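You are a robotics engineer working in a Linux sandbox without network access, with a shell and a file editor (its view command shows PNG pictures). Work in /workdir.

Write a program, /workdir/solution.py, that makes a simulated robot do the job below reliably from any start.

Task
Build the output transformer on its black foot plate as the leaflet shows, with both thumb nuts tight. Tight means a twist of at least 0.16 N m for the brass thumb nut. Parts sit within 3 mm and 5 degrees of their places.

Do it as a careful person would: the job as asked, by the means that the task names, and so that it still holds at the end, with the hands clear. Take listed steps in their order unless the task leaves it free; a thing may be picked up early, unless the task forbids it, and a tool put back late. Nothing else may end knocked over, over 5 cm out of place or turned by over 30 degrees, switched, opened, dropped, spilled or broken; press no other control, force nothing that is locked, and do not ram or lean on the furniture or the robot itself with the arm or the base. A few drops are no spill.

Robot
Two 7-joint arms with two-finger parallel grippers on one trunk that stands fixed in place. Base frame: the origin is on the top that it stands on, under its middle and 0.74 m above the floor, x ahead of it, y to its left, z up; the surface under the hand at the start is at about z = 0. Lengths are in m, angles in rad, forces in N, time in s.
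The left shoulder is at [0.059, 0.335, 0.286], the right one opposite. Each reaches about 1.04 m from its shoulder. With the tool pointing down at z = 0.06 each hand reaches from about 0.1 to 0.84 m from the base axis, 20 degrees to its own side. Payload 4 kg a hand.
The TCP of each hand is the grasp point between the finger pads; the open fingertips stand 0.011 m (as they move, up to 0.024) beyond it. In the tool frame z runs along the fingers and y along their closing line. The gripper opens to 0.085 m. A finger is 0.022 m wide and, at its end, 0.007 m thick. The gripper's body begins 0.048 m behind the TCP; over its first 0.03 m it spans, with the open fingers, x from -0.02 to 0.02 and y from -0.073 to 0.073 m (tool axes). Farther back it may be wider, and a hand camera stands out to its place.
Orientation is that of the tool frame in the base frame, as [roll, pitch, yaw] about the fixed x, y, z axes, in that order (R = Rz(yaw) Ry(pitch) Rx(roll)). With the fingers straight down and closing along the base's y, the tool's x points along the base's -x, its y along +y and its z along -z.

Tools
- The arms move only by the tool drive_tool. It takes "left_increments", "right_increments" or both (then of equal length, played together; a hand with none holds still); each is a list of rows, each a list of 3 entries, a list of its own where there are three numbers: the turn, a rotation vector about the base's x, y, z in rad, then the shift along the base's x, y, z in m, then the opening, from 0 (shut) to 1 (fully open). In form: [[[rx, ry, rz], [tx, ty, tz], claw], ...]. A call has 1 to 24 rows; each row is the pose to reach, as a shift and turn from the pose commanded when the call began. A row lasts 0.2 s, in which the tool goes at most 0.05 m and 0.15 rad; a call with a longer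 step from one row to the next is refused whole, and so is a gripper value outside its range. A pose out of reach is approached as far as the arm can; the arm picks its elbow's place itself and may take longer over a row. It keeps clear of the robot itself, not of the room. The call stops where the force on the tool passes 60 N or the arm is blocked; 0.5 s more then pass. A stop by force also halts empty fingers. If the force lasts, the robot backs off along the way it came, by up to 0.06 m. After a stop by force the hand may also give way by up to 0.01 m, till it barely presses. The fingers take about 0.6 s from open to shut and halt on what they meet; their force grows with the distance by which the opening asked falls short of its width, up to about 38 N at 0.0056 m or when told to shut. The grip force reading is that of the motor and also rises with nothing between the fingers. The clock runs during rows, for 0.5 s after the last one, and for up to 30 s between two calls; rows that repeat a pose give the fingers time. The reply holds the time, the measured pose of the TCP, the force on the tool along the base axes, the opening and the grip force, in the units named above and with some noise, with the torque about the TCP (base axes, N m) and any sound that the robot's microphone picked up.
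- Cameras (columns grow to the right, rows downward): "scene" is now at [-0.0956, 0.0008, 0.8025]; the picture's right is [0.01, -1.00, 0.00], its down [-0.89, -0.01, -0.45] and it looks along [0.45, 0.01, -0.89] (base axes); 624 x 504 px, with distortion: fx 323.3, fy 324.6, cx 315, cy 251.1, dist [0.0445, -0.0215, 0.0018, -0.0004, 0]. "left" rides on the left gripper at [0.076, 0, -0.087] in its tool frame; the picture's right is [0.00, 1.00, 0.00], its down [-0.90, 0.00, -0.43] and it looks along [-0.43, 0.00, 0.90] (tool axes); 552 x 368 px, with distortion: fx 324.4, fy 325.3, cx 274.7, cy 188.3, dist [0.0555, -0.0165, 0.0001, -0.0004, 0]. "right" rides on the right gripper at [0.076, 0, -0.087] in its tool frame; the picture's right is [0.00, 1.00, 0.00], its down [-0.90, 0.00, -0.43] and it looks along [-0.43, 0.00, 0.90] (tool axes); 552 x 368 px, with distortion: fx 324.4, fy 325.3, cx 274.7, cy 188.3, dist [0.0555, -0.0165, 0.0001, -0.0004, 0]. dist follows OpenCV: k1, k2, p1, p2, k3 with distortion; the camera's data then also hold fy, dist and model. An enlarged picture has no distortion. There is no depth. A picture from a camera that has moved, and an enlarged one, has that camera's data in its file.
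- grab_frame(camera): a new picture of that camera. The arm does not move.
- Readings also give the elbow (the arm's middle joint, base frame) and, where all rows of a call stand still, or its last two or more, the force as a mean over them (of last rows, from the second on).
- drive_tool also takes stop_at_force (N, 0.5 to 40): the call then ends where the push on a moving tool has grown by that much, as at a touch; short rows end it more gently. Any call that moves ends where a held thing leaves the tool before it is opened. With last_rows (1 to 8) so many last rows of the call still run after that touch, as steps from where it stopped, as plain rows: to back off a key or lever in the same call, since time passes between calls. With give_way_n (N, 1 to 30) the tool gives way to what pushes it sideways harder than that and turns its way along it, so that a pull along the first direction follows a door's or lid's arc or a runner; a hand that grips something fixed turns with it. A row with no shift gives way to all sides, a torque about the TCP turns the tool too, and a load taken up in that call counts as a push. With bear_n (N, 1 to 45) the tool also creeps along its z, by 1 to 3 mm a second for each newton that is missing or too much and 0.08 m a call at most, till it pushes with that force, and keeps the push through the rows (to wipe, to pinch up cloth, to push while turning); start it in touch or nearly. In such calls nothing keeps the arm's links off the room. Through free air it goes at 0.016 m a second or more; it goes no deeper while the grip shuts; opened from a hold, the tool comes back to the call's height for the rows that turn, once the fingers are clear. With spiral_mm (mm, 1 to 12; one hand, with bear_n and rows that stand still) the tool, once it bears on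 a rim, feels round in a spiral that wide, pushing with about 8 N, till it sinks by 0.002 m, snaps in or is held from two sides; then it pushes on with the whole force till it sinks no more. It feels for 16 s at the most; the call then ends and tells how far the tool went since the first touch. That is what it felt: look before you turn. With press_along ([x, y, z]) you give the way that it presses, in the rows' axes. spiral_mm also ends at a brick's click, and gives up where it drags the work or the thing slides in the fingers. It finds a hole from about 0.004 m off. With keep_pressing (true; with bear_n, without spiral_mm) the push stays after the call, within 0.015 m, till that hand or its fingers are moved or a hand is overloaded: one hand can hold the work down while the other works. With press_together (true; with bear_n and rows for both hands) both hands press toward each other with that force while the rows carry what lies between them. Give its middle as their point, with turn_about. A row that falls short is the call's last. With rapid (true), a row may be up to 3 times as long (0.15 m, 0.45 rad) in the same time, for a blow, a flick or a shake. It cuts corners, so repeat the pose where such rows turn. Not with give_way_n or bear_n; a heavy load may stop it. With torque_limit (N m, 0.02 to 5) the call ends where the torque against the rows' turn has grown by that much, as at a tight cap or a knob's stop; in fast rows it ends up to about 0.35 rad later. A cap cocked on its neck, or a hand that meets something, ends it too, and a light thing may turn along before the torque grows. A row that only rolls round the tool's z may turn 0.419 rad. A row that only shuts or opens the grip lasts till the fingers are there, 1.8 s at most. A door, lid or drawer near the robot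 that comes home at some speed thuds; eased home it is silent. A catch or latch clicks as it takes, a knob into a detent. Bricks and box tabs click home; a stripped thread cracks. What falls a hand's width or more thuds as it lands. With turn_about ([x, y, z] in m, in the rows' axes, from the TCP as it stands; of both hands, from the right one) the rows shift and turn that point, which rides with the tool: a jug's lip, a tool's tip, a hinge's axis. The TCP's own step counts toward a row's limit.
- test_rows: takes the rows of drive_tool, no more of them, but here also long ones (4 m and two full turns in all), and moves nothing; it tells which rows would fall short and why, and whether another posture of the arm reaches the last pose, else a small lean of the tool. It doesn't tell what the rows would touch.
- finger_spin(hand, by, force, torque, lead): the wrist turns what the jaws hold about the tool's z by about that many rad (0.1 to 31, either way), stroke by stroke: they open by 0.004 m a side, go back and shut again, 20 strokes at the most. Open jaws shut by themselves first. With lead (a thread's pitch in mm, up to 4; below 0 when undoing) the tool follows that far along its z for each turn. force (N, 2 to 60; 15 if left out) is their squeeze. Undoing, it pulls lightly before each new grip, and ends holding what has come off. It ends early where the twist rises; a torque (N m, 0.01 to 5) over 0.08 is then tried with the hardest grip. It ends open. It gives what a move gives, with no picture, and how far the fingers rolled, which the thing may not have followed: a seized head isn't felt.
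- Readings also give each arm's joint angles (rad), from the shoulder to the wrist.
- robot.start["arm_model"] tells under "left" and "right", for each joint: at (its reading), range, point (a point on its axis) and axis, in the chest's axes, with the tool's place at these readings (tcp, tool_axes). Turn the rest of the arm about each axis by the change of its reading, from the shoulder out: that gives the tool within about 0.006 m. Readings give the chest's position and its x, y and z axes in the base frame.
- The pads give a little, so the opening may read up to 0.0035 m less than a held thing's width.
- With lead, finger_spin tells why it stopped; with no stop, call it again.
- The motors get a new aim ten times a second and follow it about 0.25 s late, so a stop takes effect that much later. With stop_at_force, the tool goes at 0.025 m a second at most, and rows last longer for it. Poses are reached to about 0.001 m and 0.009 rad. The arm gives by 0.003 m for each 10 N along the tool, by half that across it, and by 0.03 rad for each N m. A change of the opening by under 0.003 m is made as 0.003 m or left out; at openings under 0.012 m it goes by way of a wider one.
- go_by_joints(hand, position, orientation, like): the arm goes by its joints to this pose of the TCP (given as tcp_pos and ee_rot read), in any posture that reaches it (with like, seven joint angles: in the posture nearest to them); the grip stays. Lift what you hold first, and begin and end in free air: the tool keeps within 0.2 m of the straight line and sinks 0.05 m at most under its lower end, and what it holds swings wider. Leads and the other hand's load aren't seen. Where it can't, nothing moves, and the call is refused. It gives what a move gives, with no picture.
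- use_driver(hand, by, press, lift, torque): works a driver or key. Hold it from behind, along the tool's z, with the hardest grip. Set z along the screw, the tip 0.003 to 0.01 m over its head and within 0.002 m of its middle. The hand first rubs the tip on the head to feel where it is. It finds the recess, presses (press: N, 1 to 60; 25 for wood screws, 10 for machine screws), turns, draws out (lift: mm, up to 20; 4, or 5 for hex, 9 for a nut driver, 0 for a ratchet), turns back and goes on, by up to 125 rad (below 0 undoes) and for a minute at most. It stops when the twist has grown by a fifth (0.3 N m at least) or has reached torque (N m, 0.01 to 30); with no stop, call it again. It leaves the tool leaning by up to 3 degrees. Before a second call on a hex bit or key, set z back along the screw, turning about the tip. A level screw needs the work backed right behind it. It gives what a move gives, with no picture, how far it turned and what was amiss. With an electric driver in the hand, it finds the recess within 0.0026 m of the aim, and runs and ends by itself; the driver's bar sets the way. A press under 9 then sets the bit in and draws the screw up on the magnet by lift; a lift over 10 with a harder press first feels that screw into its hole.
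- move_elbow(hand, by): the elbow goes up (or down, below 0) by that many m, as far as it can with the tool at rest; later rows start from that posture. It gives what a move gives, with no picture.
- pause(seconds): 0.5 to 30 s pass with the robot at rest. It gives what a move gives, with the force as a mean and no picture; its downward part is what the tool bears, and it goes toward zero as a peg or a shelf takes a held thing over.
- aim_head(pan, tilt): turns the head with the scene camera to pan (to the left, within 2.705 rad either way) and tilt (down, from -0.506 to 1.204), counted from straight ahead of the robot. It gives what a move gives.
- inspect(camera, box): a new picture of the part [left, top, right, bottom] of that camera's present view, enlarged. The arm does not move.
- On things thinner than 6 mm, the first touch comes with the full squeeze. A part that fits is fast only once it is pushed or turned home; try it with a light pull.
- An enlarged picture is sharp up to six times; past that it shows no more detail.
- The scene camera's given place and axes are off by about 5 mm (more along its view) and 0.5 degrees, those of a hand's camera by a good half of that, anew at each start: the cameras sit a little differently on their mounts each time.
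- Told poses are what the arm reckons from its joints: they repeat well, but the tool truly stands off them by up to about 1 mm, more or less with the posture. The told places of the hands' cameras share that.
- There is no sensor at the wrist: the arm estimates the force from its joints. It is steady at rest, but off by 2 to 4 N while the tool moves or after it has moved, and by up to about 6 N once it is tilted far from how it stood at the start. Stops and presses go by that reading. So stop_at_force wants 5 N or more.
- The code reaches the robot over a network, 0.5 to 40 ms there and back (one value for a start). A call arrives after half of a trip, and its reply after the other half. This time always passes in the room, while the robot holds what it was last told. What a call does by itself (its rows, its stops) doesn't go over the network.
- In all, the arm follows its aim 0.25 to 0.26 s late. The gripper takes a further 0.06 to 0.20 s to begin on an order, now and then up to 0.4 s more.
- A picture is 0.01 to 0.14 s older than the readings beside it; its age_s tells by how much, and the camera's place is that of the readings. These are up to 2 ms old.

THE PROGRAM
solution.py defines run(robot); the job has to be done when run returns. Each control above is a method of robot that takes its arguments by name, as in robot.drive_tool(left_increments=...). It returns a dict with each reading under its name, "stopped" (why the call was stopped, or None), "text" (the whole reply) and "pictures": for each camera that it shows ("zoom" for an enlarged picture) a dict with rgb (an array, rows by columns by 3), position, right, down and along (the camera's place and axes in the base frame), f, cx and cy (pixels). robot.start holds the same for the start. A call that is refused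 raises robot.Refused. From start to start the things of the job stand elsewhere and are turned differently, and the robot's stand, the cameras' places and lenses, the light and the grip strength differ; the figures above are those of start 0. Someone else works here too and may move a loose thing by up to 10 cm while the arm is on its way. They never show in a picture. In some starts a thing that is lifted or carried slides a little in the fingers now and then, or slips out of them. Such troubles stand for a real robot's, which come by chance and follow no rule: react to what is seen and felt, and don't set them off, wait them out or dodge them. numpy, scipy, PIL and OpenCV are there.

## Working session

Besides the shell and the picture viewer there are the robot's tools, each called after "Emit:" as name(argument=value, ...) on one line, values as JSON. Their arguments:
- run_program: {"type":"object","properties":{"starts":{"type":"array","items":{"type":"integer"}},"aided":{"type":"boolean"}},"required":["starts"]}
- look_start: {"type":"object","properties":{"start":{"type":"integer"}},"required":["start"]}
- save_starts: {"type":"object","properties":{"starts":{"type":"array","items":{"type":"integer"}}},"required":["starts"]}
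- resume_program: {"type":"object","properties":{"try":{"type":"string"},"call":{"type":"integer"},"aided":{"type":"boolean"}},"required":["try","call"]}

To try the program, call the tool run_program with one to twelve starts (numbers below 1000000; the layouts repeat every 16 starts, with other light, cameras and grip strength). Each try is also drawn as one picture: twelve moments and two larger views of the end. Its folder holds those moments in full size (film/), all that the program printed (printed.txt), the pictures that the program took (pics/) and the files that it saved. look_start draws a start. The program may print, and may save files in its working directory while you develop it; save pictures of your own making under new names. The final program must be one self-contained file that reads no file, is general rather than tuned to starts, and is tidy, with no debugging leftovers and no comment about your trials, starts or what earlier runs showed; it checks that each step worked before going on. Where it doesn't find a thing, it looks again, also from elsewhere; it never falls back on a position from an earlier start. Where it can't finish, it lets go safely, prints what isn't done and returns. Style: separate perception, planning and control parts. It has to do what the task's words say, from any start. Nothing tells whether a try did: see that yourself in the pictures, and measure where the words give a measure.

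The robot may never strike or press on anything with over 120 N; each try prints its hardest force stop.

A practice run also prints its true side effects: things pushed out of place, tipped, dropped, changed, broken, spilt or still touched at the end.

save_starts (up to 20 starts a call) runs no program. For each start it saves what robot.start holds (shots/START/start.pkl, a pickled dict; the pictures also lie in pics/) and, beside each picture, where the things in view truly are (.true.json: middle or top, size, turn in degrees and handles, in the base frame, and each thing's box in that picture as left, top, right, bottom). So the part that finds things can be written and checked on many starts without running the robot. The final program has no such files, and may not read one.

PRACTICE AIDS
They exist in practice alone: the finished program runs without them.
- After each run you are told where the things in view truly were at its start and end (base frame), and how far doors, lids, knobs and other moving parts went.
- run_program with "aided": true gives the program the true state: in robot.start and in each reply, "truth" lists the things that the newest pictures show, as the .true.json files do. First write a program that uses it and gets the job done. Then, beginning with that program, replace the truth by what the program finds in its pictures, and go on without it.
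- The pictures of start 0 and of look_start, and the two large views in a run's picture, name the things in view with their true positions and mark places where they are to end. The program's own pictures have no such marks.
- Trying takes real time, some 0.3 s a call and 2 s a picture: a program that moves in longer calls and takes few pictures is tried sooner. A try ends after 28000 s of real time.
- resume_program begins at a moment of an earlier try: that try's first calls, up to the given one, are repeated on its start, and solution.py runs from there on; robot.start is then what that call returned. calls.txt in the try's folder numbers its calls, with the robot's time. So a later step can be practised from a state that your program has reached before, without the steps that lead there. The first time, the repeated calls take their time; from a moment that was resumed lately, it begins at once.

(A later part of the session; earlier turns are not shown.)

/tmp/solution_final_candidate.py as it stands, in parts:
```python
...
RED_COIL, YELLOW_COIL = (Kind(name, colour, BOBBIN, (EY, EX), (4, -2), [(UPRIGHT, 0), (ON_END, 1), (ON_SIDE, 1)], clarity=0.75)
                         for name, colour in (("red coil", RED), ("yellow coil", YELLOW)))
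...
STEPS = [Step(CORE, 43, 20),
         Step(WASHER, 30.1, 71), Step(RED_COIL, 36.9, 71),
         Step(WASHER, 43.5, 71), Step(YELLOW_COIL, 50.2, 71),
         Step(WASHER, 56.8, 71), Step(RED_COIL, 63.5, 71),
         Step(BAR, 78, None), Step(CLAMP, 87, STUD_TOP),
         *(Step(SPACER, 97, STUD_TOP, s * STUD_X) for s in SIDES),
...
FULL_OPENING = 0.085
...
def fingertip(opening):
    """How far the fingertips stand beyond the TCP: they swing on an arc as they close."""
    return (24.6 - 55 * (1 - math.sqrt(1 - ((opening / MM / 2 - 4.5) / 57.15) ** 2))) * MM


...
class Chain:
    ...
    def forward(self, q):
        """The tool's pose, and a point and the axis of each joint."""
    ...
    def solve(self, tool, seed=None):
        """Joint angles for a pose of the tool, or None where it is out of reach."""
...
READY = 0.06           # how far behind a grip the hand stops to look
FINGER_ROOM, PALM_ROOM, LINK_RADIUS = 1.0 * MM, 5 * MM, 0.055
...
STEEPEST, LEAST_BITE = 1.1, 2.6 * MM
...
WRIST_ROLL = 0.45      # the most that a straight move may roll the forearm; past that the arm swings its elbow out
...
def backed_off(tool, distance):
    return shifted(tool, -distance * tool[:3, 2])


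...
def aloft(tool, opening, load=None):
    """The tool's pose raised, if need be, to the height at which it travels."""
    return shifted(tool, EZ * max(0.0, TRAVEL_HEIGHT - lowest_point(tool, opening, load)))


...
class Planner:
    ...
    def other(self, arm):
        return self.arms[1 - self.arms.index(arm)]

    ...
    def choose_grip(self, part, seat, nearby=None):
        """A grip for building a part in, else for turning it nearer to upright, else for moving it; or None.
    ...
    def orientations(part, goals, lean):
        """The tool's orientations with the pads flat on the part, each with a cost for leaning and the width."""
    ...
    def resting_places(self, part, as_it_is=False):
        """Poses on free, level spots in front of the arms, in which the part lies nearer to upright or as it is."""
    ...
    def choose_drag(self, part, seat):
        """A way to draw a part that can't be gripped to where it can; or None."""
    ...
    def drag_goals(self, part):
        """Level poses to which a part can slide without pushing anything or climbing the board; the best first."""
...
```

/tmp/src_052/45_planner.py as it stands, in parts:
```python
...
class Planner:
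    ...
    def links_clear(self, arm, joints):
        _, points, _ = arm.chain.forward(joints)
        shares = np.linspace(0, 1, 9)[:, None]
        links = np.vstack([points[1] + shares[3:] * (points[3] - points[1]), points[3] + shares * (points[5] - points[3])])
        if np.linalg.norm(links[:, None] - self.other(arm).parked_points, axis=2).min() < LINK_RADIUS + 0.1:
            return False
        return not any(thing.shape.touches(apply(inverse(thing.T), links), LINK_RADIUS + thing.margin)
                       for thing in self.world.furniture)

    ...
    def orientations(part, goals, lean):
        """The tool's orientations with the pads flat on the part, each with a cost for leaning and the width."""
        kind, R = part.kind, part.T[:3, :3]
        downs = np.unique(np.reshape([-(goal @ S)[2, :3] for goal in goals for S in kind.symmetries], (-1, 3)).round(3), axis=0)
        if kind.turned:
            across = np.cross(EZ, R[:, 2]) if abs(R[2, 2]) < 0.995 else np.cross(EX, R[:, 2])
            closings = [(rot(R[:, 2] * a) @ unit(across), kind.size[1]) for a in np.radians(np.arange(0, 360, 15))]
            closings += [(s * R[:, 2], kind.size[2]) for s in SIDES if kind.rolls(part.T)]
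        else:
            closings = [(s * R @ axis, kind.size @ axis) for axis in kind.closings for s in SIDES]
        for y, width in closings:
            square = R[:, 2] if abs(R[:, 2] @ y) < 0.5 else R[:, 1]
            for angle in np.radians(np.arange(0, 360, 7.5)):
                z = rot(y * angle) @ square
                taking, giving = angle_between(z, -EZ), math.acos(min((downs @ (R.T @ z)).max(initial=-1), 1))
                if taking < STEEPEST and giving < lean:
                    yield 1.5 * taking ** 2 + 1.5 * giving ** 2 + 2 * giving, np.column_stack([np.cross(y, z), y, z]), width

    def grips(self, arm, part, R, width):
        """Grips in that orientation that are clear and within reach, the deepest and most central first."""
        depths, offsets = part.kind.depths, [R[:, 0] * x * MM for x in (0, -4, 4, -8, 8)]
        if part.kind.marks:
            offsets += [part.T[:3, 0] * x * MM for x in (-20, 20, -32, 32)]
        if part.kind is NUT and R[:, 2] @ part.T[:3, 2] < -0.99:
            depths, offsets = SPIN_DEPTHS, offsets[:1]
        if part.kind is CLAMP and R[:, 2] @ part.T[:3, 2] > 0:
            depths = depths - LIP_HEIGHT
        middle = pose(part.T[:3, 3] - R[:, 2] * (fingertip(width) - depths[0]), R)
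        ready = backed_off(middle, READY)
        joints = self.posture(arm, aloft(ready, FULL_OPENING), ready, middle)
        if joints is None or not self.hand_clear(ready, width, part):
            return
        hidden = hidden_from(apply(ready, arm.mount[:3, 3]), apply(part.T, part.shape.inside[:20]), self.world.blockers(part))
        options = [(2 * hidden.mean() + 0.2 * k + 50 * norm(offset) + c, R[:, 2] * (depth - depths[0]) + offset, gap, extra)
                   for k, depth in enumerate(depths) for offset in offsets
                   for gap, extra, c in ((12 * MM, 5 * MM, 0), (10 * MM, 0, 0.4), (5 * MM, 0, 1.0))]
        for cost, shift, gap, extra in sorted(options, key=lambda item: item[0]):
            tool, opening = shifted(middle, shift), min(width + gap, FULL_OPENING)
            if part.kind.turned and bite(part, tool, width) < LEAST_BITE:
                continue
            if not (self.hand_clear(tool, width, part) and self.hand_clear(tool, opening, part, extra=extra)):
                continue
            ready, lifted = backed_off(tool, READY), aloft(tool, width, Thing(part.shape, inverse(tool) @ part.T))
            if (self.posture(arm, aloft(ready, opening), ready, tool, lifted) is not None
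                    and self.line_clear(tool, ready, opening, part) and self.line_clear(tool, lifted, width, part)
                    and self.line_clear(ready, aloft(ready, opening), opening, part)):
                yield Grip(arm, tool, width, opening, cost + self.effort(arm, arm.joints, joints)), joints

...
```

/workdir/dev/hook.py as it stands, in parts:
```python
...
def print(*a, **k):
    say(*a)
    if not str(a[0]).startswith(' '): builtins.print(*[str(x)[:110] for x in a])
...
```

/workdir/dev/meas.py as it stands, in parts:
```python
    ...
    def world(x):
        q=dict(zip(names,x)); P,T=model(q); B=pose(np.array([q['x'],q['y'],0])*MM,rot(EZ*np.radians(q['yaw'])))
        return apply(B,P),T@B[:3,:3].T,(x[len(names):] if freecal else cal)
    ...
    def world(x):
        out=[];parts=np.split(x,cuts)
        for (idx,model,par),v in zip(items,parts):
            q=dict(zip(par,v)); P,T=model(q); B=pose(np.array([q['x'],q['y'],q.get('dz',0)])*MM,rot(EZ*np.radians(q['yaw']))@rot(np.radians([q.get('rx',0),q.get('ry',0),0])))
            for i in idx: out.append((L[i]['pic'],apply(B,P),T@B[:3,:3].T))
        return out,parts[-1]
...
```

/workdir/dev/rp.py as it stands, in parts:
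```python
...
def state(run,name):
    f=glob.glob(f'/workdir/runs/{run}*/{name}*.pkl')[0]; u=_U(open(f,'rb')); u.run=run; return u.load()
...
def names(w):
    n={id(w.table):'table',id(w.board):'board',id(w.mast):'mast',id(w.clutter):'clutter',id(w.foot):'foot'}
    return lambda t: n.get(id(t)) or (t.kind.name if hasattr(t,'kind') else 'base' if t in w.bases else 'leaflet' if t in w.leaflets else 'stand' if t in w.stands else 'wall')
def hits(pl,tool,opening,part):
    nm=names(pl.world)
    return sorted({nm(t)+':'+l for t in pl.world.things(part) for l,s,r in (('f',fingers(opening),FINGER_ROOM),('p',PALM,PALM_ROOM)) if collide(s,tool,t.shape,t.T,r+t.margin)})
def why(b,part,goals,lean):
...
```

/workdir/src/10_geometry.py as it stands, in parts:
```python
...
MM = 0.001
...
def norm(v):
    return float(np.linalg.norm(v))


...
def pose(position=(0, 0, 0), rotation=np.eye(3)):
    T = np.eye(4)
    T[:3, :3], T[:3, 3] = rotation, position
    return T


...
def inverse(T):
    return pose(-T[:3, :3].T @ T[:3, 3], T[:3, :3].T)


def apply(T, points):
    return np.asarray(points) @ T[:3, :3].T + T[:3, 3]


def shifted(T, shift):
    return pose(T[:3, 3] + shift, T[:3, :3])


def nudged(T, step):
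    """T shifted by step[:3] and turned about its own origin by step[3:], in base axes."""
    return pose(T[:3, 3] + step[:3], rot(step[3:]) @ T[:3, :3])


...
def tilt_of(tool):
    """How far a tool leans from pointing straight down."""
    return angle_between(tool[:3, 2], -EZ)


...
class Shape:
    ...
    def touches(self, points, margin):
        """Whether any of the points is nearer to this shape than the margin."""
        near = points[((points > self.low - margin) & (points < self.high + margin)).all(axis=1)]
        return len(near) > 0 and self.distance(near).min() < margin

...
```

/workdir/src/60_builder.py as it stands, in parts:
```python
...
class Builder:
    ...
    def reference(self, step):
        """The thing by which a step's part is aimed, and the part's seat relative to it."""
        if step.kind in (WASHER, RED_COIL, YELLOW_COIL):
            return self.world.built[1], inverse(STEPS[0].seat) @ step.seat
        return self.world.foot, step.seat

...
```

View /workdir/runs/052_start74/film.png

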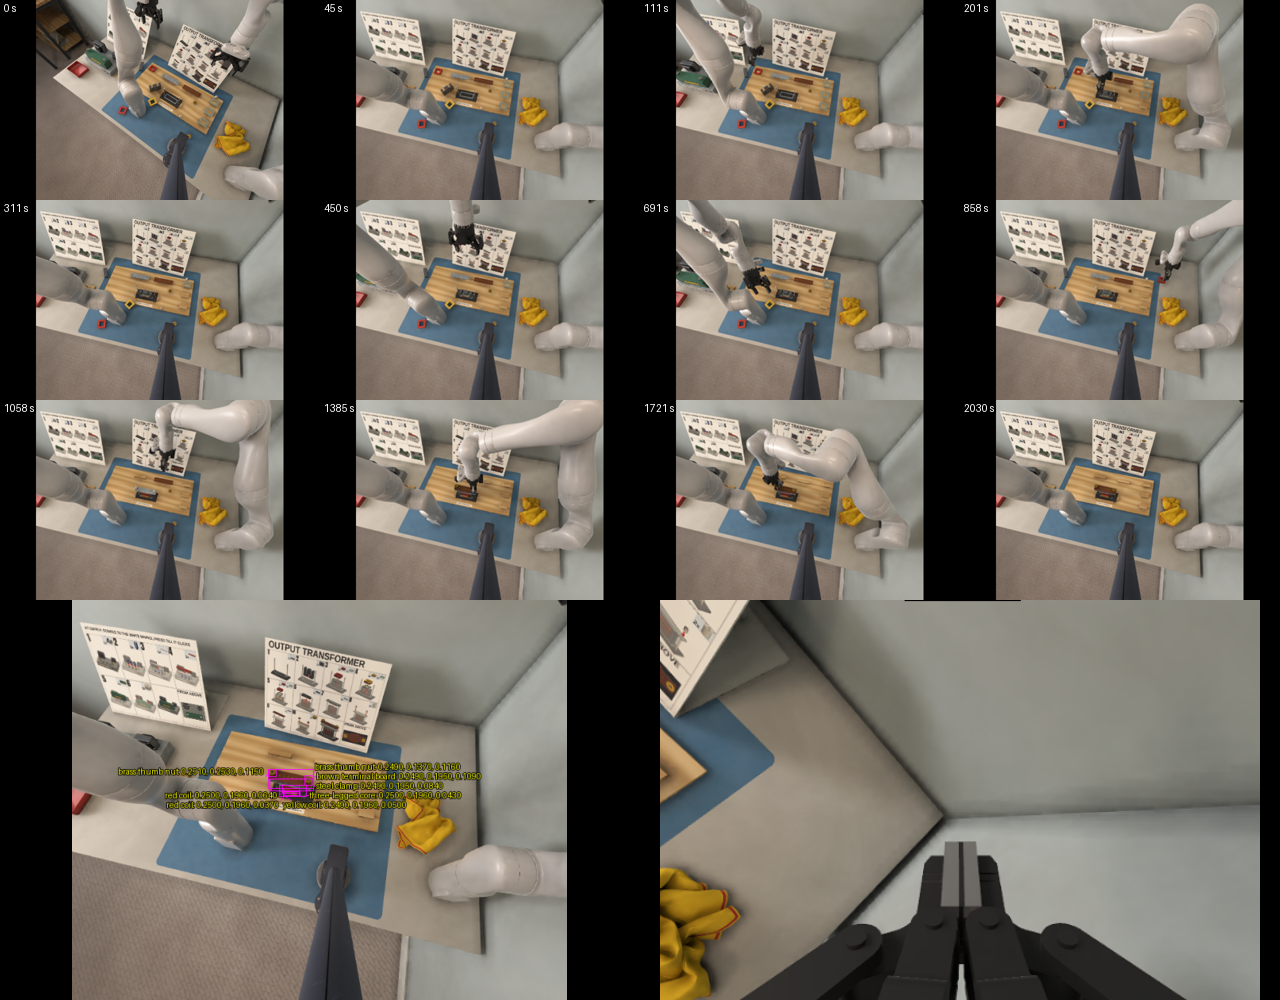

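```bash
cd /workdir; cat runs/052_start74/printed.txt; awk '{print $1,$2,$4}' runs/052_start74/calls.txt | sed -n 230,470p | awk '{printf "%s:%s:%s ", $1,$2,substr($3,1,5)} END{print ""}' | fold -w 220; ls runs/052_start74/pics | wc -l; ls runs/052_start74/pics | grep png | head -130 | tr '\n' ' '
```

```text
Setback: there is no way to grip the yellow coil
Setback: there is no way to grip the yellow coil
Setback: there is no way to grip the yellow coil
Setback: there is no way to grip the yellow coil
Setback: there is no way to grip the yellow coil
The transformer is built and both thumb nuts are tight.
230:321.5:drive 231:321.6:inspe 232:323.1:drive 233:323.1:inspe 234:328.0:drive 235:331.1:go_by 236:331.1:grab_ 237:331.3:inspe 238:331.3:inspe 239:331.3:inspe 240:331.3:inspe 241:331.4:inspe 242:331.4:inspe 243:331.4:in
spe 244:331.4:inspe 245:331.4:inspe 246:342.8:go_by 247:343.5:drive 248:344.4:drive 249:344.4:inspe 250:346.0:drive 251:346.0:inspe 252:350.9:drive 253:353.9:go_by 254:353.9:grab_ 255:354.1:inspe 256:354.1:inspe 257:354.
1:inspe 258:354.2:inspe 259:354.2:inspe 260:354.2:inspe 261:354.2:inspe 262:354.2:inspe 263:354.3:inspe 264:374.6:go_by 265:376.1:drive 266:377.0:drive 267:377.0:inspe 268:378.6:drive 269:378.6:inspe 270:383.8:drive 271:
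386.9:go_by 272:386.9:grab_ 273:387.0:inspe 274:387.1:inspe 275:387.1:inspe 276:387.1:inspe 277:387.1:inspe 278:387.1:inspe 279:387.2:inspe 280:387.2:inspe 281:387.2:inspe 282:407.8:go_by 283:408.5:drive 284:408.5:inspe 
285:408.5:inspe 286:408.6:inspe 287:408.6:inspe 288:423.6:go_by 289:424.3:drive 290:425.6:drive 291:425.6:inspe 292:427.3:drive 293:427.3:inspe 294:429.2:drive 295:429.2:inspe 296:450.2:go_by 297:452.5:go_by 298:454.6:go
_by 299:456.3:go_by 300:457.0:drive 301:457.0:inspe 302:457.0:inspe 303:457.0:inspe 304:457.1:inspe 305:471.6:go_by 306:474.0:go_by 307:476.3:go_by 308:479.5:go_by 309:480.2:drive 310:480.2:inspe 311:480.2:inspe 312:480.
2:inspe 313:480.3:inspe 314:491.3:go_by 315:492.0:drive 316:492.0:inspe 317:492.1:inspe 318:492.1:inspe 319:492.1:inspe 320:506.1:go_by 321:506.8:drive 322:506.8:inspe 323:506.8:inspe 324:506.8:inspe 325:506.8:inspe 326:
519.5:go_by 327:520.2:drive 328:520.2:inspe 329:520.2:inspe 330:520.2:inspe 331:520.2:inspe 332:532.7:go_by 333:539.6:go_by 334:540.3:drive 335:540.3:inspe 336:540.4:inspe 337:540.4:inspe 338:540.4:inspe 339:551.4:go_by 
340:552.1:drive 341:552.1:inspe 342:552.1:inspe 343:552.1:inspe 344:552.2:inspe 345:563.8:go_by 346:564.5:drive 347:564.5:inspe 348:564.5:inspe 349:564.5:inspe 350:564.5:inspe 351:597.1:go_by 352:604.7:go_by 353:605.4:dr
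ive 354:606.3:drive 355:606.3:inspe 356:607.9:drive 357:607.9:inspe 358:614.5:drive 359:617.3:go_by 360:617.3:grab_ 361:617.4:inspe 362:617.4:inspe 363:617.5:inspe 364:617.5:inspe 365:617.5:inspe 366:617.5:inspe 367:617.
5:inspe 368:617.5:inspe 369:617.6:inspe 370:634.6:go_by 371:636.8:go_by 372:637.5:drive 373:637.5:inspe 374:637.5:inspe 375:637.5:inspe 376:637.5:inspe 377:652.2:go_by 378:652.9:drive 379:654.2:drive 380:654.3:inspe 381:
655.6:drive 382:655.6:inspe 383:656.9:drive 384:656.9:inspe 385:678.1:go_by 386:681.0:go_by 387:681.8:drive 388:682.8:drive 389:682.8:inspe 390:684.4:drive 391:684.4:inspe 392:691.3:go_by 393:692.6:drive 394:694.7:drive 
395:697.4:drive 396:702.7:drive 397:703.6:drive 398:705.1:drive 399:707.7:go_by 400:709.0:drive 401:709.9:drive 402:710.0:inspe 403:711.6:drive 404:711.6:inspe 405:715.8:go_by 406:721.0:go_by 407:726.0:go_by 408:730.2:go
_by 409:730.9:drive 410:730.9:inspe 411:732.3:drive 412:732.3:inspe 413:733.7:drive 414:735.4:drive 415:737.0:drive 416:738.2:drive 417:739.6:drive 418:741.1:drive 419:741.1:inspe 420:748.8:go_by 421:748.8:inspe 422:750.
2:drive 423:750.2:inspe 424:750.6:inspe 425:751.7:drive 426:752.6:drive 427:752.6:inspe 428:753.7:drive 429:753.7:inspe 430:754.7:drive 431:754.7:inspe 432:755.7:drive 433:757.4:drive 434:759.1:drive 435:760.0:drive 436:
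761.3:drive 437:762.6:drive 438:763.7:drive 439:764.6:drive 440:764.6:inspe 441:766.0:drive 442:766.0:inspe 443:772.8:go_by 444:773.5:drive 445:773.5:inspe 446:775.9:drive 447:775.9:inspe 448:777.0:drive 449:778.7:drive 
450:779.8:drive 451:780.5:drive 452:781.8:drive 453:783.3:drive 454:783.3:inspe 455:785.6:go_by 456:785.6:inspe 457:787.0:drive 458:787.0:inspe 459:787.4:inspe 460:788.5:drive 461:789.8:drive 462:789.8:inspe 463:790.7:dr
ive 464:790.7:inspe 465:791.7:drive 466:791.7:inspe 467:792.6:drive 468:794.3:drive 469:795.2:drive 470:796.1:drive 
614
000_left.png 000_right.png 000_scene.png 007_scene.png 009_scene.png 010_zoom.png 015_zoom.png 017_zoom.png 020_zoom.png 023_zoom.png 025_zoom.png 032_zoom.png 034_zoom.png 037_zoom.png 039_zoom.png 042_zoom.png 046_scene.png 047_scene.png 048_zoom.png 049_zoom.png 050_zoom.png 051_zoom.png 052_zoom.png 053_zoom.png 054_zoom.png 055_zoom.png 056_zoom.png 061_zoom.png 063_zoom.png 068_zoom.png 070_zoom.png 076_zoom.png 078_zoom.png 083_zoom.png 085_zoom.png 092_zoom.png 094_zoom.png 097_zoom.png 098_zoom.png 101_zoom.png 103_zoom.png 105_zoom.png 114_zoom.png 116_zoom.png 120_zoom.png 122_zoom.png 130_zoom.png 132_zoom.png 134_zoom.png 135_zoom.png 138_zoom.png 141_zoom.png 143_zoom.png 153_zoom.png 155_zoom.png 161_zoom.png 163_zoom.png 171_zoom.png 174_zoom.png 176_zoom.png 177_zoom.png 180_zoom.png 182_zoom.png 185_zoom.png 194_zoom.png 197_zoom.png 201_zoom.png 203_zoom.png 211_zoom.png 213_zoom.png 215_zoom.png 216_zoom.png 219_zoom.png 221_zoom.png 223_zoom.png 233_zoom.png 235_zoom.png 242_zoom.png 244_zoom.png 247_scene.png 248_zoom.png 249_zoom.png 250_zoom.png 251_zoom.png 252_zoom.png 253_zoom.png 254_zoom.png 255_zoom.png 256_zoom.png 260_zoom.png 262_zoom.png 266_scene.png 267_zoom.png 268_zoom.png 269_zoom.png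 270_zoom.png 271_zoom.png 272_zoom.png 273_zoom.png 274_zoom.png 275_zoom.png 279_zoom.png 281_zoom.png 285_scene.png 286_zoom.png 287_zoom.png 288_zoom.png 289_zoom.png 290_zoom.png 291_zoom.png 292_zoom.png 293_zoom.png 294_zoom.png 299_zoom.png 301_zoom.png 304_scene.png 305_zoom.png 306_zoom.png 307_zoom.png 308_zoom.png 309_zoom.png 310_zoom.png 311_zoom.png 312_zoom.png 313_zoom.png 317_zoom.png 318_zoom.png 319_zoom.png 320_zoom.png 324_zoom.png 
```

```bash
cd /workdir && ls -d runs/*start{10,26,42,58}; for r in runs/041_start42 runs/046_start58; do echo $r; awk '/STEP 4/{f=1} /STEP 5/{f=0} f' $r/log.txt | cut -c1-170 | head -24; ls $r/state_4*; done; sed -n 1,95p src/40_kinematics.py
```

```text
runs/020_start10
runs/021_start10
runs/033_start26
runs/041_start42
runs/046_start58
runs/041_start42
 366.5 STEP 4 yellow coil 192
 366.5    plan yellow coil 1 None 0.1s
 366.5    plan yellow coil 32 None 1.1s
 366.5    plan yellow coil 32 None 0.7s
 385.2    follow #95 q0.85 m1.13 at [160.15 289.12  12.86] moved [  0.69  -0.92  -0.17 -10.96 -38.96  -6.28] 0.6s
 387.7    follow #96 q0.87 m1.17 at [160.1  289.47  13.16] moved [-0.04  0.35  0.29 -2.73  1.5   0.58] 1.2s
 387.7    follow #97 q0.85 m1.13 at [160.22 289.28  13.18] moved [ 0.12 -0.19  0.02  0.86 -0.72 -0.63] 0.6s
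 387.7    plan yellow coil 1 None 0.1s
 387.7    plan yellow coil 32 ('right', 'cost 3.26', 'tilt 14', 'yaw -30', 'open 58', array([-8. ,  0. , 21.8])) 1.6s
 403.6    follow #98 q0.89 m1.19 at [159.75 289.06  12.76] moved [-0.47 -0.21 -0.42 -5.79  4.63 -4.86] 0.7s
 403.6    plan yellow coil 1 None 0.2s
 403.6    plan yellow coil 32 ('right', 'cost 2.95', 'tilt 14', 'yaw -30', 'open 58', array([-8. ,  0. , 20.3])) 0.9s
 407.3    follow #99 q0.90 m1.21 at [159.68 289.41  12.62] moved [-0.06  0.34 -0.13  2.54 -2.43 -0.06] 0.3s
 407.3    follow #100 q0.88 m1.17 at [159.76 289.21  12.8 ] moved [ 0.07 -0.2   0.17 -1.2   0.6  -0.11] 0.4s
 411.6      [209] drive_tool r {'stop_at_force': 9} [169.6 281.6  31. ] F [1.0, -0.1, -1.2] w 0.0584 q3 -0.00 
 416.6    find_in_hand #101 q0.91 at [-7.74 -0.5  19.69] moved [ 0.28 -0.5  -0.3   1.48 -1.48 -0.01] 1.5s
 416.6    plan yellow coil 1 ('left', 'cost 1.66', 'tilt 15', 'yaw -45', 'open 60', array([ 4. ,  0. , 18.8])) 5.1s
 435.0      [217] drive_tool r {'stop_at_force': 7} [280.4 369.4  42.3] F [0.5, -1.8, -3.7] w 0.0481 q3 0.01 
 436.5      [218] drive_tool r {'stop_at_force': 7} [280.8 369.6  34.6] F [-0.1, -1.2, -1.3] w 0.0481 q3 0.00 
 440.6 STEP 4 yellow coil 221
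 440.6    plan yellow coil 1 ('left', 'cost 1.66', 'tilt 15', 'yaw -45', 'open 60', array([ 4. ,  0. , 18.8])) 4.4s
 453.8    follow #102 q0.77 m1.02 at [269.79 380.82  14.5 ] moved [-0.21  0.82 -0.    0.07  0.34  3.12] 0.2s
 453.8    plan yellow coil 1 ('left', 'cost 1.60', 'tilt 15', 'yaw -45', 'open 60', array([ 4. ,  0. , 18.8])) 1.3s
 457.4    follow #103 q0.90 m1.20 at [270.2  380.88  14.5 ] moved [ 0.41  0.06 -0.   -0.58 -1.06  1.01] 0.4s
runs/041_start42/state_4_192.pkl
runs/041_start42/state_4_221.pkl
runs/046_start58
 323.7 STEP 4 yellow coil 234
 323.7    plan yellow coil 1 None 0.1s
 323.7    plan yellow coil 40 ('right', 'cost 3.41', 'tilt 15', 'yaw -30', 'open 58', array([-8. ,  0. , 23.3])) 2.0s
 332.4    follow #107 q0.88 m1.17 at [159.29 289.89  12.48] moved [  2.79  -0.2   -0.06  -8.33 -21.04  -4.57] 0.4s
 332.4    plan yellow coil 1 None 0.0s
 332.4    plan yellow coil 40 ('right', 'cost 3.26', 'tilt 14', 'yaw -30', 'open 58', array([-8. , -0. , 23.3])) 1.0s
 334.9    follow #108 q0.87 m1.16 at [159.18 289.86  12.53] moved [-0.11 -0.03  0.05  0.83 -0.22 -0.36] 0.4s
 334.9    follow #109 q0.86 m1.15 at [159.26 289.84  12.59] moved [ 0.08 -0.02  0.07 -0.57 -0.11  0.17] 0.5s
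 338.1      [241] drive_tool r {'stop_at_force': 9} [168.1 281.   32.9] F [0.3, 1.1, 1.0] w 0.0581 q3 0.02 
 342.0    find_in_hand #110 q0.95 at [-8.48  0.17 23.5 ] moved [-0.4   0.17  0.67 -1.54 -3.89  0.22] 0.4s
 342.0    plan yellow coil 1 ('right', 'cost 0.23', 'tilt 0', 'yaw -45', 'open 60', array([ 0. ,  0. , 17.3])) 0.7s
 349.0      [248] drive_tool r {'stop_at_force': 7} [251.4  18.4  43. ] F [-0.2, 0.0, -0.2] w 0.048 q3 -0.12 
 350.5      [249] drive_tool r {'stop_at_force': 7} [250.8  18.7  33.9] F [-0.4, 1.0, 0.6] w 0.048 q3 -0.13 
 353.9 STEP 4 yellow coil 252
 353.9    plan yellow coil 1 ('right', 'cost 0.23', 'tilt 0', 'yaw -45', 'open 60', array([ 0. ,  0. , 17.3])) 1.8s
 358.4    follow #111 q0.79 m1.05 at [240.5   29.92  14.5 ] moved [ 0.5  -0.08  0.   -0.27 -0.1   0.2 ] 0.6s
 358.4    plan yellow coil 1 ('right', 'cost 0.19', 'tilt 0', 'yaw -45', 'open 60', array([-0. ,  0. , 17.3])) 1.3s
 360.5    follow #112 q0.77 m1.03 at [240.62  29.87  14.5 ] moved [ 0.12 -0.05  0.   -0.36 -0.62  1.14] 0.5s
 360.5    follow #113 q0.78 m1.04 at [240.57  29.86  14.5 ] moved [-0.05 -0.01  0.   -0.05  0.22 -0.53] 0.5s
 363.8      [259] drive_tool r {'stop_at_force': 9} [239.4  30.1  32. ] F [-0.7, 0.6, 1.5] w 0.0605 q3 0.01 
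 367.6    find_in_hand #114 q0.85 at [-0.09  0.33 16.99] moved [-0.1   0.33 -0.04 -0.17  1.    2.8 ] 0.5s
 376.8    find_known #115 q0.85 at [249.87 194.65  42.98] moved [ 0.02 -0.17  0.17  0.1   0.38 -0.1 ] 1.3s
 376.8    find_in_hand #117 q0.89 at [ 1.06 -0.53 17.6 ] moved [ 1.14 -0.86  0.62 -0.12  2.58 -1.35] 1.0s
 379.5    find_in_hand #118 q0.87 at [ 0.63 -0.19 16.72] moved [-0.43  0.35 -0.89  0.11  1.82  0.42] 1.4s
runs/046_start58/state_4_234.pkl
runs/046_start58/state_4_252.pkl


# ======================================================================================
# Planning
# ======================================================================================

class Chain:
    """One arm's kinematics. Postures keep the elbow straight up, away from walls and leaflets."""

    def __init__(self, model, chest):
        self.home = np.array(model["at"])
        self.low, self.high = np.array(model["range"]).T
        self.points = apply(chest, model["point"])
        self.axes = unit(np.array(model["axis"]) @ chest[:3, :3].T)
        self.tool = chest @ pose(model["tcp"], Rotation.from_matrix(np.array(model["tool_axes"]).T).as_matrix())
        self.shoulder = self.points[1]
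        self.upper_arm = norm(self.points[3] - self.points[1])
        self.forearm = norm(self.points[5] - self.points[3])
        self.hand = norm(self.tool[:3, 3] - self.points[5])

    def forward(self, q):
        """The tool's pose, and a point and the axis of each joint."""
        turns = Rotation.from_rotvec(self.axes * (q - self.home)[:, None]).as_matrix()
        R, p = np.eye(3), np.zeros(3)
        points, axes = np.empty((7, 3)), np.empty((7, 3))
        for i in range(7):
            points[i], axes[i] = R @ self.points[i] + p, R @ self.axes[i]
            R = R @ turns[i]
            p = points[i] - R @ self.points[i]
        return pose(p, R) @ self.tool, points, axes

    def solve(self, tool, seed=None):
        """Joint angles for a pose of the tool, or None where it is out of reach."""
        q = self.first_guess(tool) if seed is None else np.array(seed)
        if q is None:
            return None
        free = [0, 1, 3, 4, 5, 6]
        for _ in range(25):
            reached, points, axes = self.forward(q)
            error = difference(tool, reached) * [1, 1, 1, 0.3, 0.3, 0.3]
            if norm(error) < 2e-4:
                if seed is None:
                    q = (q + math.pi) % (2 * math.pi) - math.pi
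                return q if self.slack(q) > 0 else None
            J = np.hstack([np.cross(axes, reached[:3, 3] - points), 0.3 * axes])[free].T
            step = np.linalg.solve(J.T @ J + 1e-5 * np.eye(6), J.T @ error)
            q[free] += step * min(1.0, 0.5 / np.abs(step).max())
        return None

    def first_guess(self, tool):
        wrist = tool[:3, 3] - self.hand * tool[:3, 2] - self.shoulder
        a, b, c = self.upper_arm, self.forearm, norm(wrist)
        if not 0.2 < c < a + b:
            return None
        bend = math.acos((c * c - a * a - b * b) / (2 * a * b))
        lean = angle_between(wrist, EZ) - math.acos((a * a + c * c - b * b) / (2 * a * c))
        q = np.array([math.atan2(wrist[1], wrist[0]) * self.axes[0, 2], lean, 0, bend, 0, math.pi - lean - bend, 0])
        reached, _, axes = self.forward(q)
        x = swing(tool[:3, 2], reached[:3, 2]) @ tool[:3, 0]
        q[6] = math.atan2(np.cross(reached[:3, 0], x) @ axes[6], reached[:3, 0] @ x)
        return q

    def rolled(self, q, roll):
        """The posture with the last joint that far from its middle, counted about the tool's z."""
        return np.r_[q[:6], roll * np.sign(self.axes[6] @ self.tool[:3, 2])]

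    def slack(self, q):
        """How far the posture is from the nearest joint limit or from a stretched elbow."""
        margins = np.minimum(q - self.low, self.high - q) - [0.05, 0.05, 0.05, 0.03, 0.05, 0.05, 0.1]
        return float(min(margins.min(), q[3] - 0.3))
```

```bash
cd /workdir && cat > /tmp/t3.py <<'E'
exec(open('/workdir/dev/rp.py').read())
import time
b=state('041_start42','state_4_192'); w=b.world; pl=b.planner
part=[p for p in w.loose if p.kind is YELLOW_COIL][0]
ref,seat=b.reference(STEPS[4]); seat=ref.T@seat
print(part.T.round(3)); print([(p.kind.name,(p.T[:3,3]*1e3).round()) for p in w.loose]); print([ (t.T[:3,3]*1e3).round() for t in w.bases])
b2=state('046_start58','state_4_234'); T0=[p for p in b2.world.loose if p.kind is YELLOW_COIL][0].T
T0=nudged(T0,np.r_[2.8*MM,-0.2*MM,0,-0.008,-0.021,-0.005])
print(T0.round(3))
rng=np.random.default_rng(1)
for k in range(8):
    part.T=nudged(T0,np.r_[rng.normal(0,0.6*MM,3),rng.normal(0,0.01,3)]); t=time.time()
    g=pl.choose_grip(part,seat)
    d=pl.choose_drag(part,seat)
    print(k,(part.T[:3,3]*1e3).round(1),g and (g.arm.side,round(g.cost,2),round(g.opening*1e3)),'drag',d and (d.arm.side,(d.goal[:3,3]*1e3).round()),len(list(pl.touches(part))),len(list(pl.drag_goals(part))),'%.1f s'%(time.time()-t))
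part.T=T0
why(b,part,pl.resting_places(part),STEEPEST)
E
python /tmp/t3.py 2>&1 | cut -c1-210 | head -70
```

```text
[[-0.84 -0.51 -0.17  0.16]
 [ 0.52 -0.85 -0.01  0.29]
 [-0.14 -0.1   0.99  0.01]
 [ 0.    0.    0.    1.  ]]
[('red coil', array([ -5., 421.,   6.])), ('yellow coil', array([159., 290.,  13.])), ('terminal board', array([385., 104.,  25.])), ('thumb nut', array([320.,  41.,  16.])), ('thumb nut', array([100., -33.,   
[array([ 61., 335.,   0.]), array([  64., -334.,    0.])]
[[-0.83 -0.51 -0.2   0.16]
 [ 0.52 -0.85  0.    0.29]
 [-0.17 -0.1   0.98  0.01]
 [ 0.    0.    0.    1.  ]]
0 [159.5 290.4  12.7] None drag None 0 23 2.9 s
1 [159.  290.2  12.8] None drag None 0 31 3.1 s
2 [158.9 289.8  12.2] ('right', np.float64(3.41), 58) drag None 0 31 3.2 s
3 [158.8 289.7  12.5] None drag None 0 24 2.9 s
4 [157.7 288.8  12.4] None drag None 0 31 4.8 s
5 [160.6 289.2  12.3] ('right', np.float64(3.11), 58) drag None 0 25 2.5 s
6 [159.  288.9  12.6] None drag None 0 24 5.5 s
7 [159.3 289.3  12.5] ('right', np.float64(3.27), 58) drag None 0 31 3.1 s
0.06 w48 z [ 0.2  -0.   -0.98] x [ 0.83 -0.52  0.17] ['reach', 'links']
0.06 w48 z [ 0.2  -0.   -0.98] x [-0.83  0.52 -0.17] ['reach', 'links']
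0.06 w54 z [ 0.2  -0.   -0.98] x [0.51 0.85 0.1 ] ['reach', 'links']
0.06 w54 z [ 0.2  -0.   -0.98] x [-0.51 -0.85 -0.1 ] ['reach', 'links']
0.31 w48 z [ 0.09  0.07 -0.99] x [ 0.85 -0.52  0.04] ['reach', 'links']
0.31 w48 z [ 0.09  0.07 -0.99] x [-0.85  0.52 -0.04] ['reach', 'links']
0.33 w54 z [ 0.13 -0.11 -0.98] x [-0.54 -0.84  0.02] ['reach', 'links']
0.33 w54 z [ 0.13 -0.11 -0.98] x [ 0.54  0.84 -0.02] ['reach', 'links']
0.42 w54 z [ 0.27  0.11 -0.96] x [0.48 0.84 0.23] ['reach', 'links']
0.42 w54 z [ 0.27  0.11 -0.96] x [-0.48 -0.84 -0.23] ['reach', 'links']
0.44 w48 z [ 0.31 -0.07 -0.95] x [-0.8   0.52 -0.3 ] ['reach', 'links']
0.44 w48 z [ 0.31 -0.07 -0.95] x [ 0.8  -0.52  0.3 ] ['reach', 'links']
0.65 w48 z [-0.02  0.13 -0.99] x [-0.86  0.51  0.09] ['reach', 'links']
0.65 w48 z [-0.02  0.13 -0.99] x [ 0.86 -0.51 -0.09] ['reach', 'links']
0.71 w54 z [ 0.06 -0.22 -0.97] x [ 0.55  0.82 -0.15] ['reach', 'links']
0.71 w54 z [ 0.06 -0.22 -0.97] x [-0.55 -0.82  0.15] ['reach', 'links']
0.87 w54 z [ 0.33  0.22 -0.92] x [0.44 0.82 0.35] ['reach', 'links']
0.87 w54 z [ 0.33  0.22 -0.92] x [-0.44 -0.82 -0.35] ['reach', 'links']
0.93 w48 z [ 0.41 -0.14 -0.9 ] x [ 0.75 -0.51  0.42] ['reach', 'links']
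0.93 w48 z [ 0.41 -0.14 -0.9 ] x [-0.75  0.51 -0.42] ['reach', 'links']
1.10 w48 z [-0.13  0.2  -0.97] x [-0.85  0.49  0.21] ['reach', ['base:p', 'rdy', 'base:p']]
1.10 w48 z [-0.13  0.2  -0.97] x [ 0.85 -0.49 -0.21] ['reach', ['foot:p', 'rdy']]
1.18 w54 z [-0.01 -0.33 -0.94] x [-0.55 -0.79  0.28] ['reach', 'reach']
1.18 w54 z [-0.01 -0.33 -0.94] x [ 0.55  0.79 -0.28] ['reach', 'reach']
1.43 w54 z [ 0.38  0.32 -0.86] x [0.4  0.79 0.47] ['reach', 'links']
1.43 w54 z [ 0.38  0.32 -0.86] x [-0.4  -0.79 -0.47] ['reach', 'links']
1.52 w48 z [ 0.51 -0.2  -0.84] x [ 0.69 -0.48  0.54] ['reach', 'links']
1.52 w48 z [ 0.51 -0.2  -0.84] x [-0.69  0.48 -0.54] ['reach', 'links']
1.66 w48 z [-0.24  0.26 -0.93] x [-0.82  0.46  0.34] ['reach', ['base:p', 'foot:p', 'rdy', 'base:p']]
1.66 w48 z [-0.24  0.26 -0.93] x [ 0.82 -0.46 -0.34] ['reach', ['core:p', 'foot:p', 'rdy']]
1.76 w54 z [-0.08 -0.43 -0.9 ] x [-0.55 -0.74  0.4 ] ['reach', 'reach']
1.76 w54 z [-0.08 -0.43 -0.9 ] x [ 0.55  0.74 -0.4 ] ['reach', 'reach']
2.09 w54 z [ 0.43  0.42 -0.8 ] x [0.34 0.74 0.58] ['reach', 'links']
2.09 w54 z [ 0.43  0.42 -0.8 ] x [-0.34 -0.74 -0.58] ['reach', 'links']
2.21 w48 z [ 0.59 -0.26 -0.76] x [ 0.62 -0.45  0.64] ['reach', 'links']
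2.21 w48 z [ 0.59 -0.26 -0.76] x [-0.62  0.45 -0.64] ['reach', 'links']
2.31 w48 z [-0.35  0.32 -0.88] x [-0.78  0.42  0.46] ['links', ['foot:p', 'rdy']]
2.31 w48 z [-0.35  0.32 -0.88] x [ 0.78 -0.42 -0.46] [['core:p', 'rdy'], ['core:p', 'rdy']]
2.44 w54 z [-0.15 -0.52 -0.84] x [-0.53 -0.67  0.51] ['reach', 'reach']
2.44 w54 z [-0.15 -0.52 -0.84] x [ 0.53  0.67 -0.51] ['reach', 'reach']
2.86 w54 z [ 0.47  0.52 -0.71] x [0.28 0.68 0.68] ['reach', 'links']
2.86 w54 z [ 0.47  0.52 -0.71] x [-0.28 -0.68 -0.68] ['reach', 'links']
3.00 w48 z [ 0.67 -0.32 -0.67] x [ 0.54 -0.41  0.73] ['reach', 'reach']
3.00 w48 z [ 0.67 -0.32 -0.67] x [-0.54  0.41 -0.73] ['reach', 'reach']
3.07 w48 z [-0.45  0.37 -0.82] x [-0.73  0.37  0.57] ['reach', ['core:p', 'foot:p', 'rdy', 'foot:p']]
3.07 w48 z [-0.45  0.37 -0.82] x [ 0.73 -0.37 -0.57] [['core:p', 'foot:p', 'red coil:p', 'washer:p', 'rdy', 'foot:p'], ['core:p', 'foot:p', 'red coil:p', 'washer:p', 'rdy', 'foot:p']]
3.23 w54 z [-0.22 -0.6  -0.77] x [-0.51 -0.6   0.62] ['reach', 'reach']
3.23 w54 z [-0.22 -0.6  -0.77] x [ 0.51  0.6  -0.62] ['reach', 'reach']
3.72 w54 z [ 0.51  0.6  -0.62] x [0.22 0.6  0.77] ['links', 'links']
3.72 w54 z [ 0.51  0.6  -0.62] x [-0.22 -0.6  -0.77] ['links', 'links']
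3.89 w48 z [ 0.73 -0.37 -0.57] x [ 0.45 -0.37  0.82] ['reach', 'reach']
3.89 w48 z [ 0.73 -0.37 -0.57] x [-0.45  0.37 -0.82] ['reach', 'reach']
```

```bash
cd /workdir && grep -n "ARM_BASE\|ARM_FOOT\|^PALM" -A2 src/20_models.py; cat > /tmp/t4.py <<'E'
exec(open('/workdir/dev/rp.py').read())
import time,inspect,sys
mode=sys.argv[1]
src=open('/workdir/src/45_planner.py').read()
if 'f' in mode: src=src.replace('np.arange(0, 360, 7.5)','np.arange(0, 360, 2.5)')
if 'l' in mode: src=src.replace('LINK_RADIUS + 0.1:','LINK_RADIUS + 0.085:')
if 'o' in mode: src=src.replace('(0, -4, 4, -8, 8)','(0, -4, 4, -8, 8, -12, 12)')
exec(src)
b=state('041_start42','state_4_192'); w=b.world; pl=b.planner
if 'b' in mode:
    for t in w.bases: t.margin=0.006
part=[p for p in w.loose if p.kind is YELLOW_COIL][0]
ref,seat=b.reference(STEPS[4]); seat=ref.T@seat
b2=state('046_start58','state_4_234'); T0=[p for p in b2.world.loose if p.kind is YELLOW_COIL][0].T
T0=nudged(T0,np.r_[2.8*MM,-0.2*MM,0,-0.008,-0.021,-0.005])
rng=np.random.default_rng(1); out=[]; t=time.time()
for k in range(14):
    part.T=nudged(T0,np.r_[rng.normal(0,[1.5*MM,1.5*MM,0.4*MM]),rng.normal(0,0.012,3)])
    g=pl.choose_grip(part,seat)
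    out.append('-' if g is None else '%.1f/%d'%(g.cost,np.degrees(tilt_of(g.tool))))
print(mode,' '.join(out),'touches',len(list(pl.touches(part))),'%.0f s'%(time.time()-t))
E
(for m in n f b; do python /tmp/t4.py $m; done) & (for m in l o lb; do python /tmp/t4.py $m; done); wait
```

```text
39:ARM_FOOT = Shape([cylinder(94, 0, 290)], step=10)
40:ARM_BASE = Shape([*ARM_FOOT.solids, cylinder(130, 220, 350)], step=10)
41-
42-UPRIGHT, ON_END, ON_SIDE, INVERTED = np.eye(3), rot(EY * math.pi / 2), rot(EX * math.pi / 2), rot(EX * math.pi)
--
170:PALM = Shape([Slab(40, 146, -95, -47), cylinder(76, -140, -93), Slab(24, 40, -122, -79, x=-42),
171-              Slab(37, 32, -116, -79, x=80), Slab(125, 90, -175, -138, 20, x=18)], step=6)
172-
l - - - - - 2.9/15 - 3.1/13 - 3.3/13 - - - 4.1/20 touches 0 24 s
n - - - - - 2.9/15 - 3.1/13 - 3.3/13 - - - 4.1/20 touches 0 25 s
o - - 3.5/14 - 3.5/13 2.9/15 3.5/13 3.1/13 - 3.4/13 - - 3.5/14 3.4/13 touches 0 18 s
lb - - 2.6/14 - 2.9/13 2.3/9 2.7/13 2.5/13 - 2.5/13 - - 2.9/14 2.7/13 touches 2 13 s
f - - 3.3/16 - 3.6/15 2.8/13 3.2/17 3.1/13 - 3.0/17 - - 3.4/18 3.4/15 touches 0 48 s
b - - 2.6/14 - 2.9/13 2.3/9 2.7/13 2.5/13 - 2.5/13 - - 2.9/14 2.7/13 touches 2 13 s
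```

```bash
cd /workdir && sed -i "s/^if 'b' in mode:/if 'B' in mode:\n    for t in w.bases: t.margin=0.002\nif 'b' in mode:/" /tmp/t4.py; (for m in bo fbo; do python /tmp/t4.py $m; done) & (for m in fo lbo flbo; do python /tmp/t4.py $m; done); wait
```

```text
bo - - 2.6/14 - 2.9/13 2.3/9 2.7/13 2.5/13 - 2.5/13 - - 2.9/14 2.7/13 touches 2 16 s
fo - - 3.3/16 - 3.5/13 2.8/13 3.2/17 3.1/13 - 3.0/17 - - 3.4/18 3.4/13 touches 0 57 s
fbo - 3.1/9 2.6/14 - 2.8/9 2.3/9 2.6/9 2.4/11 - 2.4/11 - - 2.7/10 2.6/9 touches 2 45 s
lbo - - 2.6/14 - 2.9/13 2.3/9 2.7/13 2.5/13 - 2.5/13 - - 2.9/14 2.7/13 touches 2 16 s
flbo - 3.1/9 2.6/14 - 2.8/9 2.3/9 2.6/9 2.4/11 - 2.4/11 - - 2.7/10 2.6/9 touches 2 44 s
```

```bash
cd /workdir && cat > /tmp/t5.py <<'E'
exec(open('/workdir/dev/rp.py').read())
b=state('041_start42','state_4_192'); w=b.world; pl=b.planner
part=[p for p in w.loose if p.kind is YELLOW_COIL][0]
b2=state('046_start58','state_4_234'); T0=[p for p in b2.world.loose if p.kind is YELLOW_COIL][0].T
T0=nudged(T0,np.r_[2.8*MM,-0.2*MM,0,-0.008,-0.021,-0.005])
rng=np.random.default_rng(1); arm=pl.arms[1]
def pwhy(arm,*tools):
    path=[]
    for i,tool in enumerate(tools):
        path.append(arm.chain.solve(tool,path[-1] if path else None))
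        if path[-1] is None: return 'solve%d'%i
        if abs(path[-1][4]-path[0][4])>WRIST_ROLL: return 'roll%d'%i
    out=[]
    for q in path:
        _,points,_=arm.chain.forward(q); shares=np.linspace(0,1,9)[:,None]
        links=np.vstack([points[1]+shares[3:]*(points[3]-points[1]),points[3]+shares*(points[5]-points[3])])
        d=np.linalg.norm(links[:,None]-pl.other(arm).parked_points,axis=2).min()
        f=[names(w)(t) for t in w.furniture if t.shape.touches(apply(inverse(t.T),links),LINK_RADIUS+t.margin)]
        out.append('%.0f%s'%(d*1e3,f or ''))
    return out
for k in range(4):
    part.T=nudged(T0,np.r_[rng.normal(0,[1.5*MM,1.5*MM,0.4*MM]),rng.normal(0,0.012,3)])
    print('case',k,(part.T[:3,3]*1e3).round(1))
    for cost,R,width in sorted(pl.orientations(part,pl.resting_places(part),STEEPEST),key=lambda i:i[0]):
        if R[1,2]>0.05 and R[0,2]<0.1 and cost<2 and width<0.05:
            mid=pose(part.T[:3,3]-R[:,2]*(fingertip(width)-part.kind.depths[0]),R); ready=backed_off(mid,READY)
            print('  %.2f'%cost,R[:,2].round(2),R[:,0].round(2),pwhy(arm,aloft(ready,FULL_OPENING),ready,mid),'ready',hits(pl,ready,width,part),'tool',[hits(pl,shifted(mid,R[:,0]*x*MM+R[:,2]*(part.kind.depths[-1]-part.kind.depths[0])),width+5*MM,part) for x in (-8,0,8)])
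E
python /tmp/t5.py | cut -c1-250
```

```text
case 0 [159.8 291.1  12.7]
  0.30 [ 0.08  0.05 -1.  ] [-0.86  0.51 -0.04] ['120', '110', '109'] ready ['base:p'] tool [['base:p'], ['base:p'], ['base:p']]
  0.30 [ 0.08  0.05 -1.  ] [ 0.86 -0.51  0.04] ['120', '110', '109'] ready ['base:p'] tool [['base:p'], ['base:p'], ['base:p', 'foot:p']]
  0.65 [-0.03  0.12 -0.99] [-0.86  0.5   0.09] ['170', '159', '148'] ready ['base:p'] tool [['base:p'], ['base:p'], ['base:p']]
  0.65 [-0.03  0.12 -0.99] [ 0.86 -0.5  -0.09] ['171', '159', '148'] ready ['base:p'] tool [['base:p', 'foot:p'], ['base:p', 'foot:p'], ['foot:p']]
  1.10 [-0.14  0.18 -0.97] [-0.85  0.48  0.22] ['220', '208', '186'] ready ['base:p'] tool [['base:p'], ['base:p'], ['base:p']]
  1.10 [-0.14  0.18 -0.97] [ 0.85 -0.48 -0.22] ['220', '208', '186'] ready [] tool [['foot:p'], ['foot:p'], ['foot:p']]
  1.65 [-0.25  0.24 -0.94] [-0.82  0.46  0.34] ['268', '255', '224'] ready ['base:p'] tool [['base:p', 'foot:p'], ['base:p', 'foot:p'], ['base:p']]
  1.65 [-0.25  0.24 -0.94] [ 0.82 -0.46 -0.34] ['268', '255', '224'] ready [] tool [['foot:p'], ['core:p', 'foot:p'], ['core:p', 'foot:p']]
case 1 [158.5 290.8  12.7]
  0.31 [ 0.09  0.07 -0.99] [-0.86  0.51 -0.04] ['120', '111', '110'] ready ['base:p'] tool [['base:p'], ['base:p'], ['base:p']]
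  0.31 [ 0.09  0.07 -0.99] [ 0.86 -0.51  0.04] ['120', '111', '110'] ready ['base:p'] tool [['base:p'], ['base:p'], ['base:p']]
  0.66 [-0.02  0.14 -0.99] [-0.86  0.5   0.09] ['170', '159', '148'] ready ['base:p'] tool [['base:p'], ['base:p'], ['base:p']]
  0.66 [-0.02  0.14 -0.99] [ 0.86 -0.5  -0.09] ['170', '159', '148'] ready ['base:p'] tool [['base:p'], ['base:p'], []]
  1.11 [-0.13  0.2  -0.97] [ 0.85 -0.48 -0.22] ['220', '208', '186'] ready [] tool [['foot:p'], ['foot:p'], ['foot:p']]
  1.11 [-0.13  0.2  -0.97] [-0.85  0.48  0.22] ['220', '208', '186'] ready ['base:p'] tool [['base:p'], ['base:p'], ['base:p']]
  1.66 [-0.24  0.26 -0.93] [-0.83  0.45  0.34] ['268', '255', '224'] ready ['base:p'] tool [['base:p', 'foot:p'], ['base:p', 'foot:p'], ['base:p']]
  1.66 [-0.24  0.26 -0.93] [ 0.83 -0.45 -0.34] ['268', '255', '224'] ready [] tool [['core:p', 'foot:p'], ['core:p', 'foot:p'], ['core:p', 'foot:p']]
case 2 [158.2 289.6  12.3]
  0.31 [ 0.09  0.07 -0.99] [-0.85  0.52 -0.04] ['121', '112', '111'] ready ['base:p'] tool [['base:p'], ['base:p'], ['base:p']]
  0.31 [ 0.09  0.07 -0.99] [ 0.85 -0.52  0.04] ['121', '112', '111'] ready ['base:p'] tool [['base:p'], ['base:p'], ['base:p']]
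  0.66 [-0.02  0.14 -0.99] [-0.86  0.51  0.09] ['171', '160', '149'] ready ['base:p'] tool [['base:p'], ['base:p'], ['base:p']]
  0.66 [-0.02  0.14 -0.99] [ 0.86 -0.51 -0.09] ['171', '160', '149'] ready ['base:p'] tool [['base:p'], ['base:p'], []]
  1.11 [-0.13  0.21 -0.97] [-0.85  0.49  0.22] ['220', '208', '187'] ready ['base:p'] tool [['base:p'], ['base:p'], ['base:p']]
  1.11 [-0.13  0.21 -0.97] [ 0.85 -0.49 -0.22] ['221', '209', '187'] ready [] tool [[], [], []]
  1.66 [-0.24  0.27 -0.93] [-0.82  0.46  0.34] ['268', '256', '224'] ready ['base:p'] tool [['base:p', 'foot:p'], ['base:p', 'foot:p'], ['base:p']]
  1.66 [-0.24  0.27 -0.93] [ 0.82 -0.46 -0.34] ['268', '256', '224'] ready [] tool [['core:p'], ['core:p'], ['core:p']]
case 3 [158.1 289.5  12.5]
  0.30 [ 0.08  0.06 -1.  ] [-0.86  0.51 -0.03] ['124', '114', '112'] ready ['base:p'] tool [['base:p'], ['base:p'], ['base:p']]
  0.30 [ 0.08  0.06 -1.  ] [ 0.86 -0.51  0.03] ['124', '114', '113'] ready ['base:p'] tool [['base:p'], ['base:p'], ['base:p']]
  0.65 [-0.04  0.13 -0.99] [-0.86  0.5   0.1 ] ['174', '163', '151'] ready ['base:p'] tool [['base:p'], ['base:p'], ['base:p']]
  0.65 [-0.04  0.13 -0.99] [ 0.86 -0.5  -0.1 ] ['174', '163', '151'] ready ['base:p'] tool [['base:p', 'foot:p'], ['base:p', 'foot:p'], ['foot:p']]
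  1.11 [-0.15  0.19 -0.97] [-0.85  0.48  0.23] ['224', '211', '189'] ready ['base:p'] tool [['base:p'], ['base:p'], ['base:p']]
  1.11 [-0.15  0.19 -0.97] [ 0.85 -0.48 -0.23] ['224', '211', '189'] ready [] tool [['foot:p'], ['foot:p'], ['foot:p']]
  1.67 [-0.26  0.25 -0.93] [-0.82  0.45  0.35] ['271', '259', '227'] ready ['base:p'] tool [['base:p', 'foot:p'], ['base:p', 'foot:p'], ['base:p']]
  1.67 [-0.26  0.25 -0.93] [ 0.82 -0.45 -0.35] ['271', '259', '227'] ready [] tool [['core:p', 'foot:p'], ['core:p', 'foot:p'], ['core:p', 'foot:p']]
```

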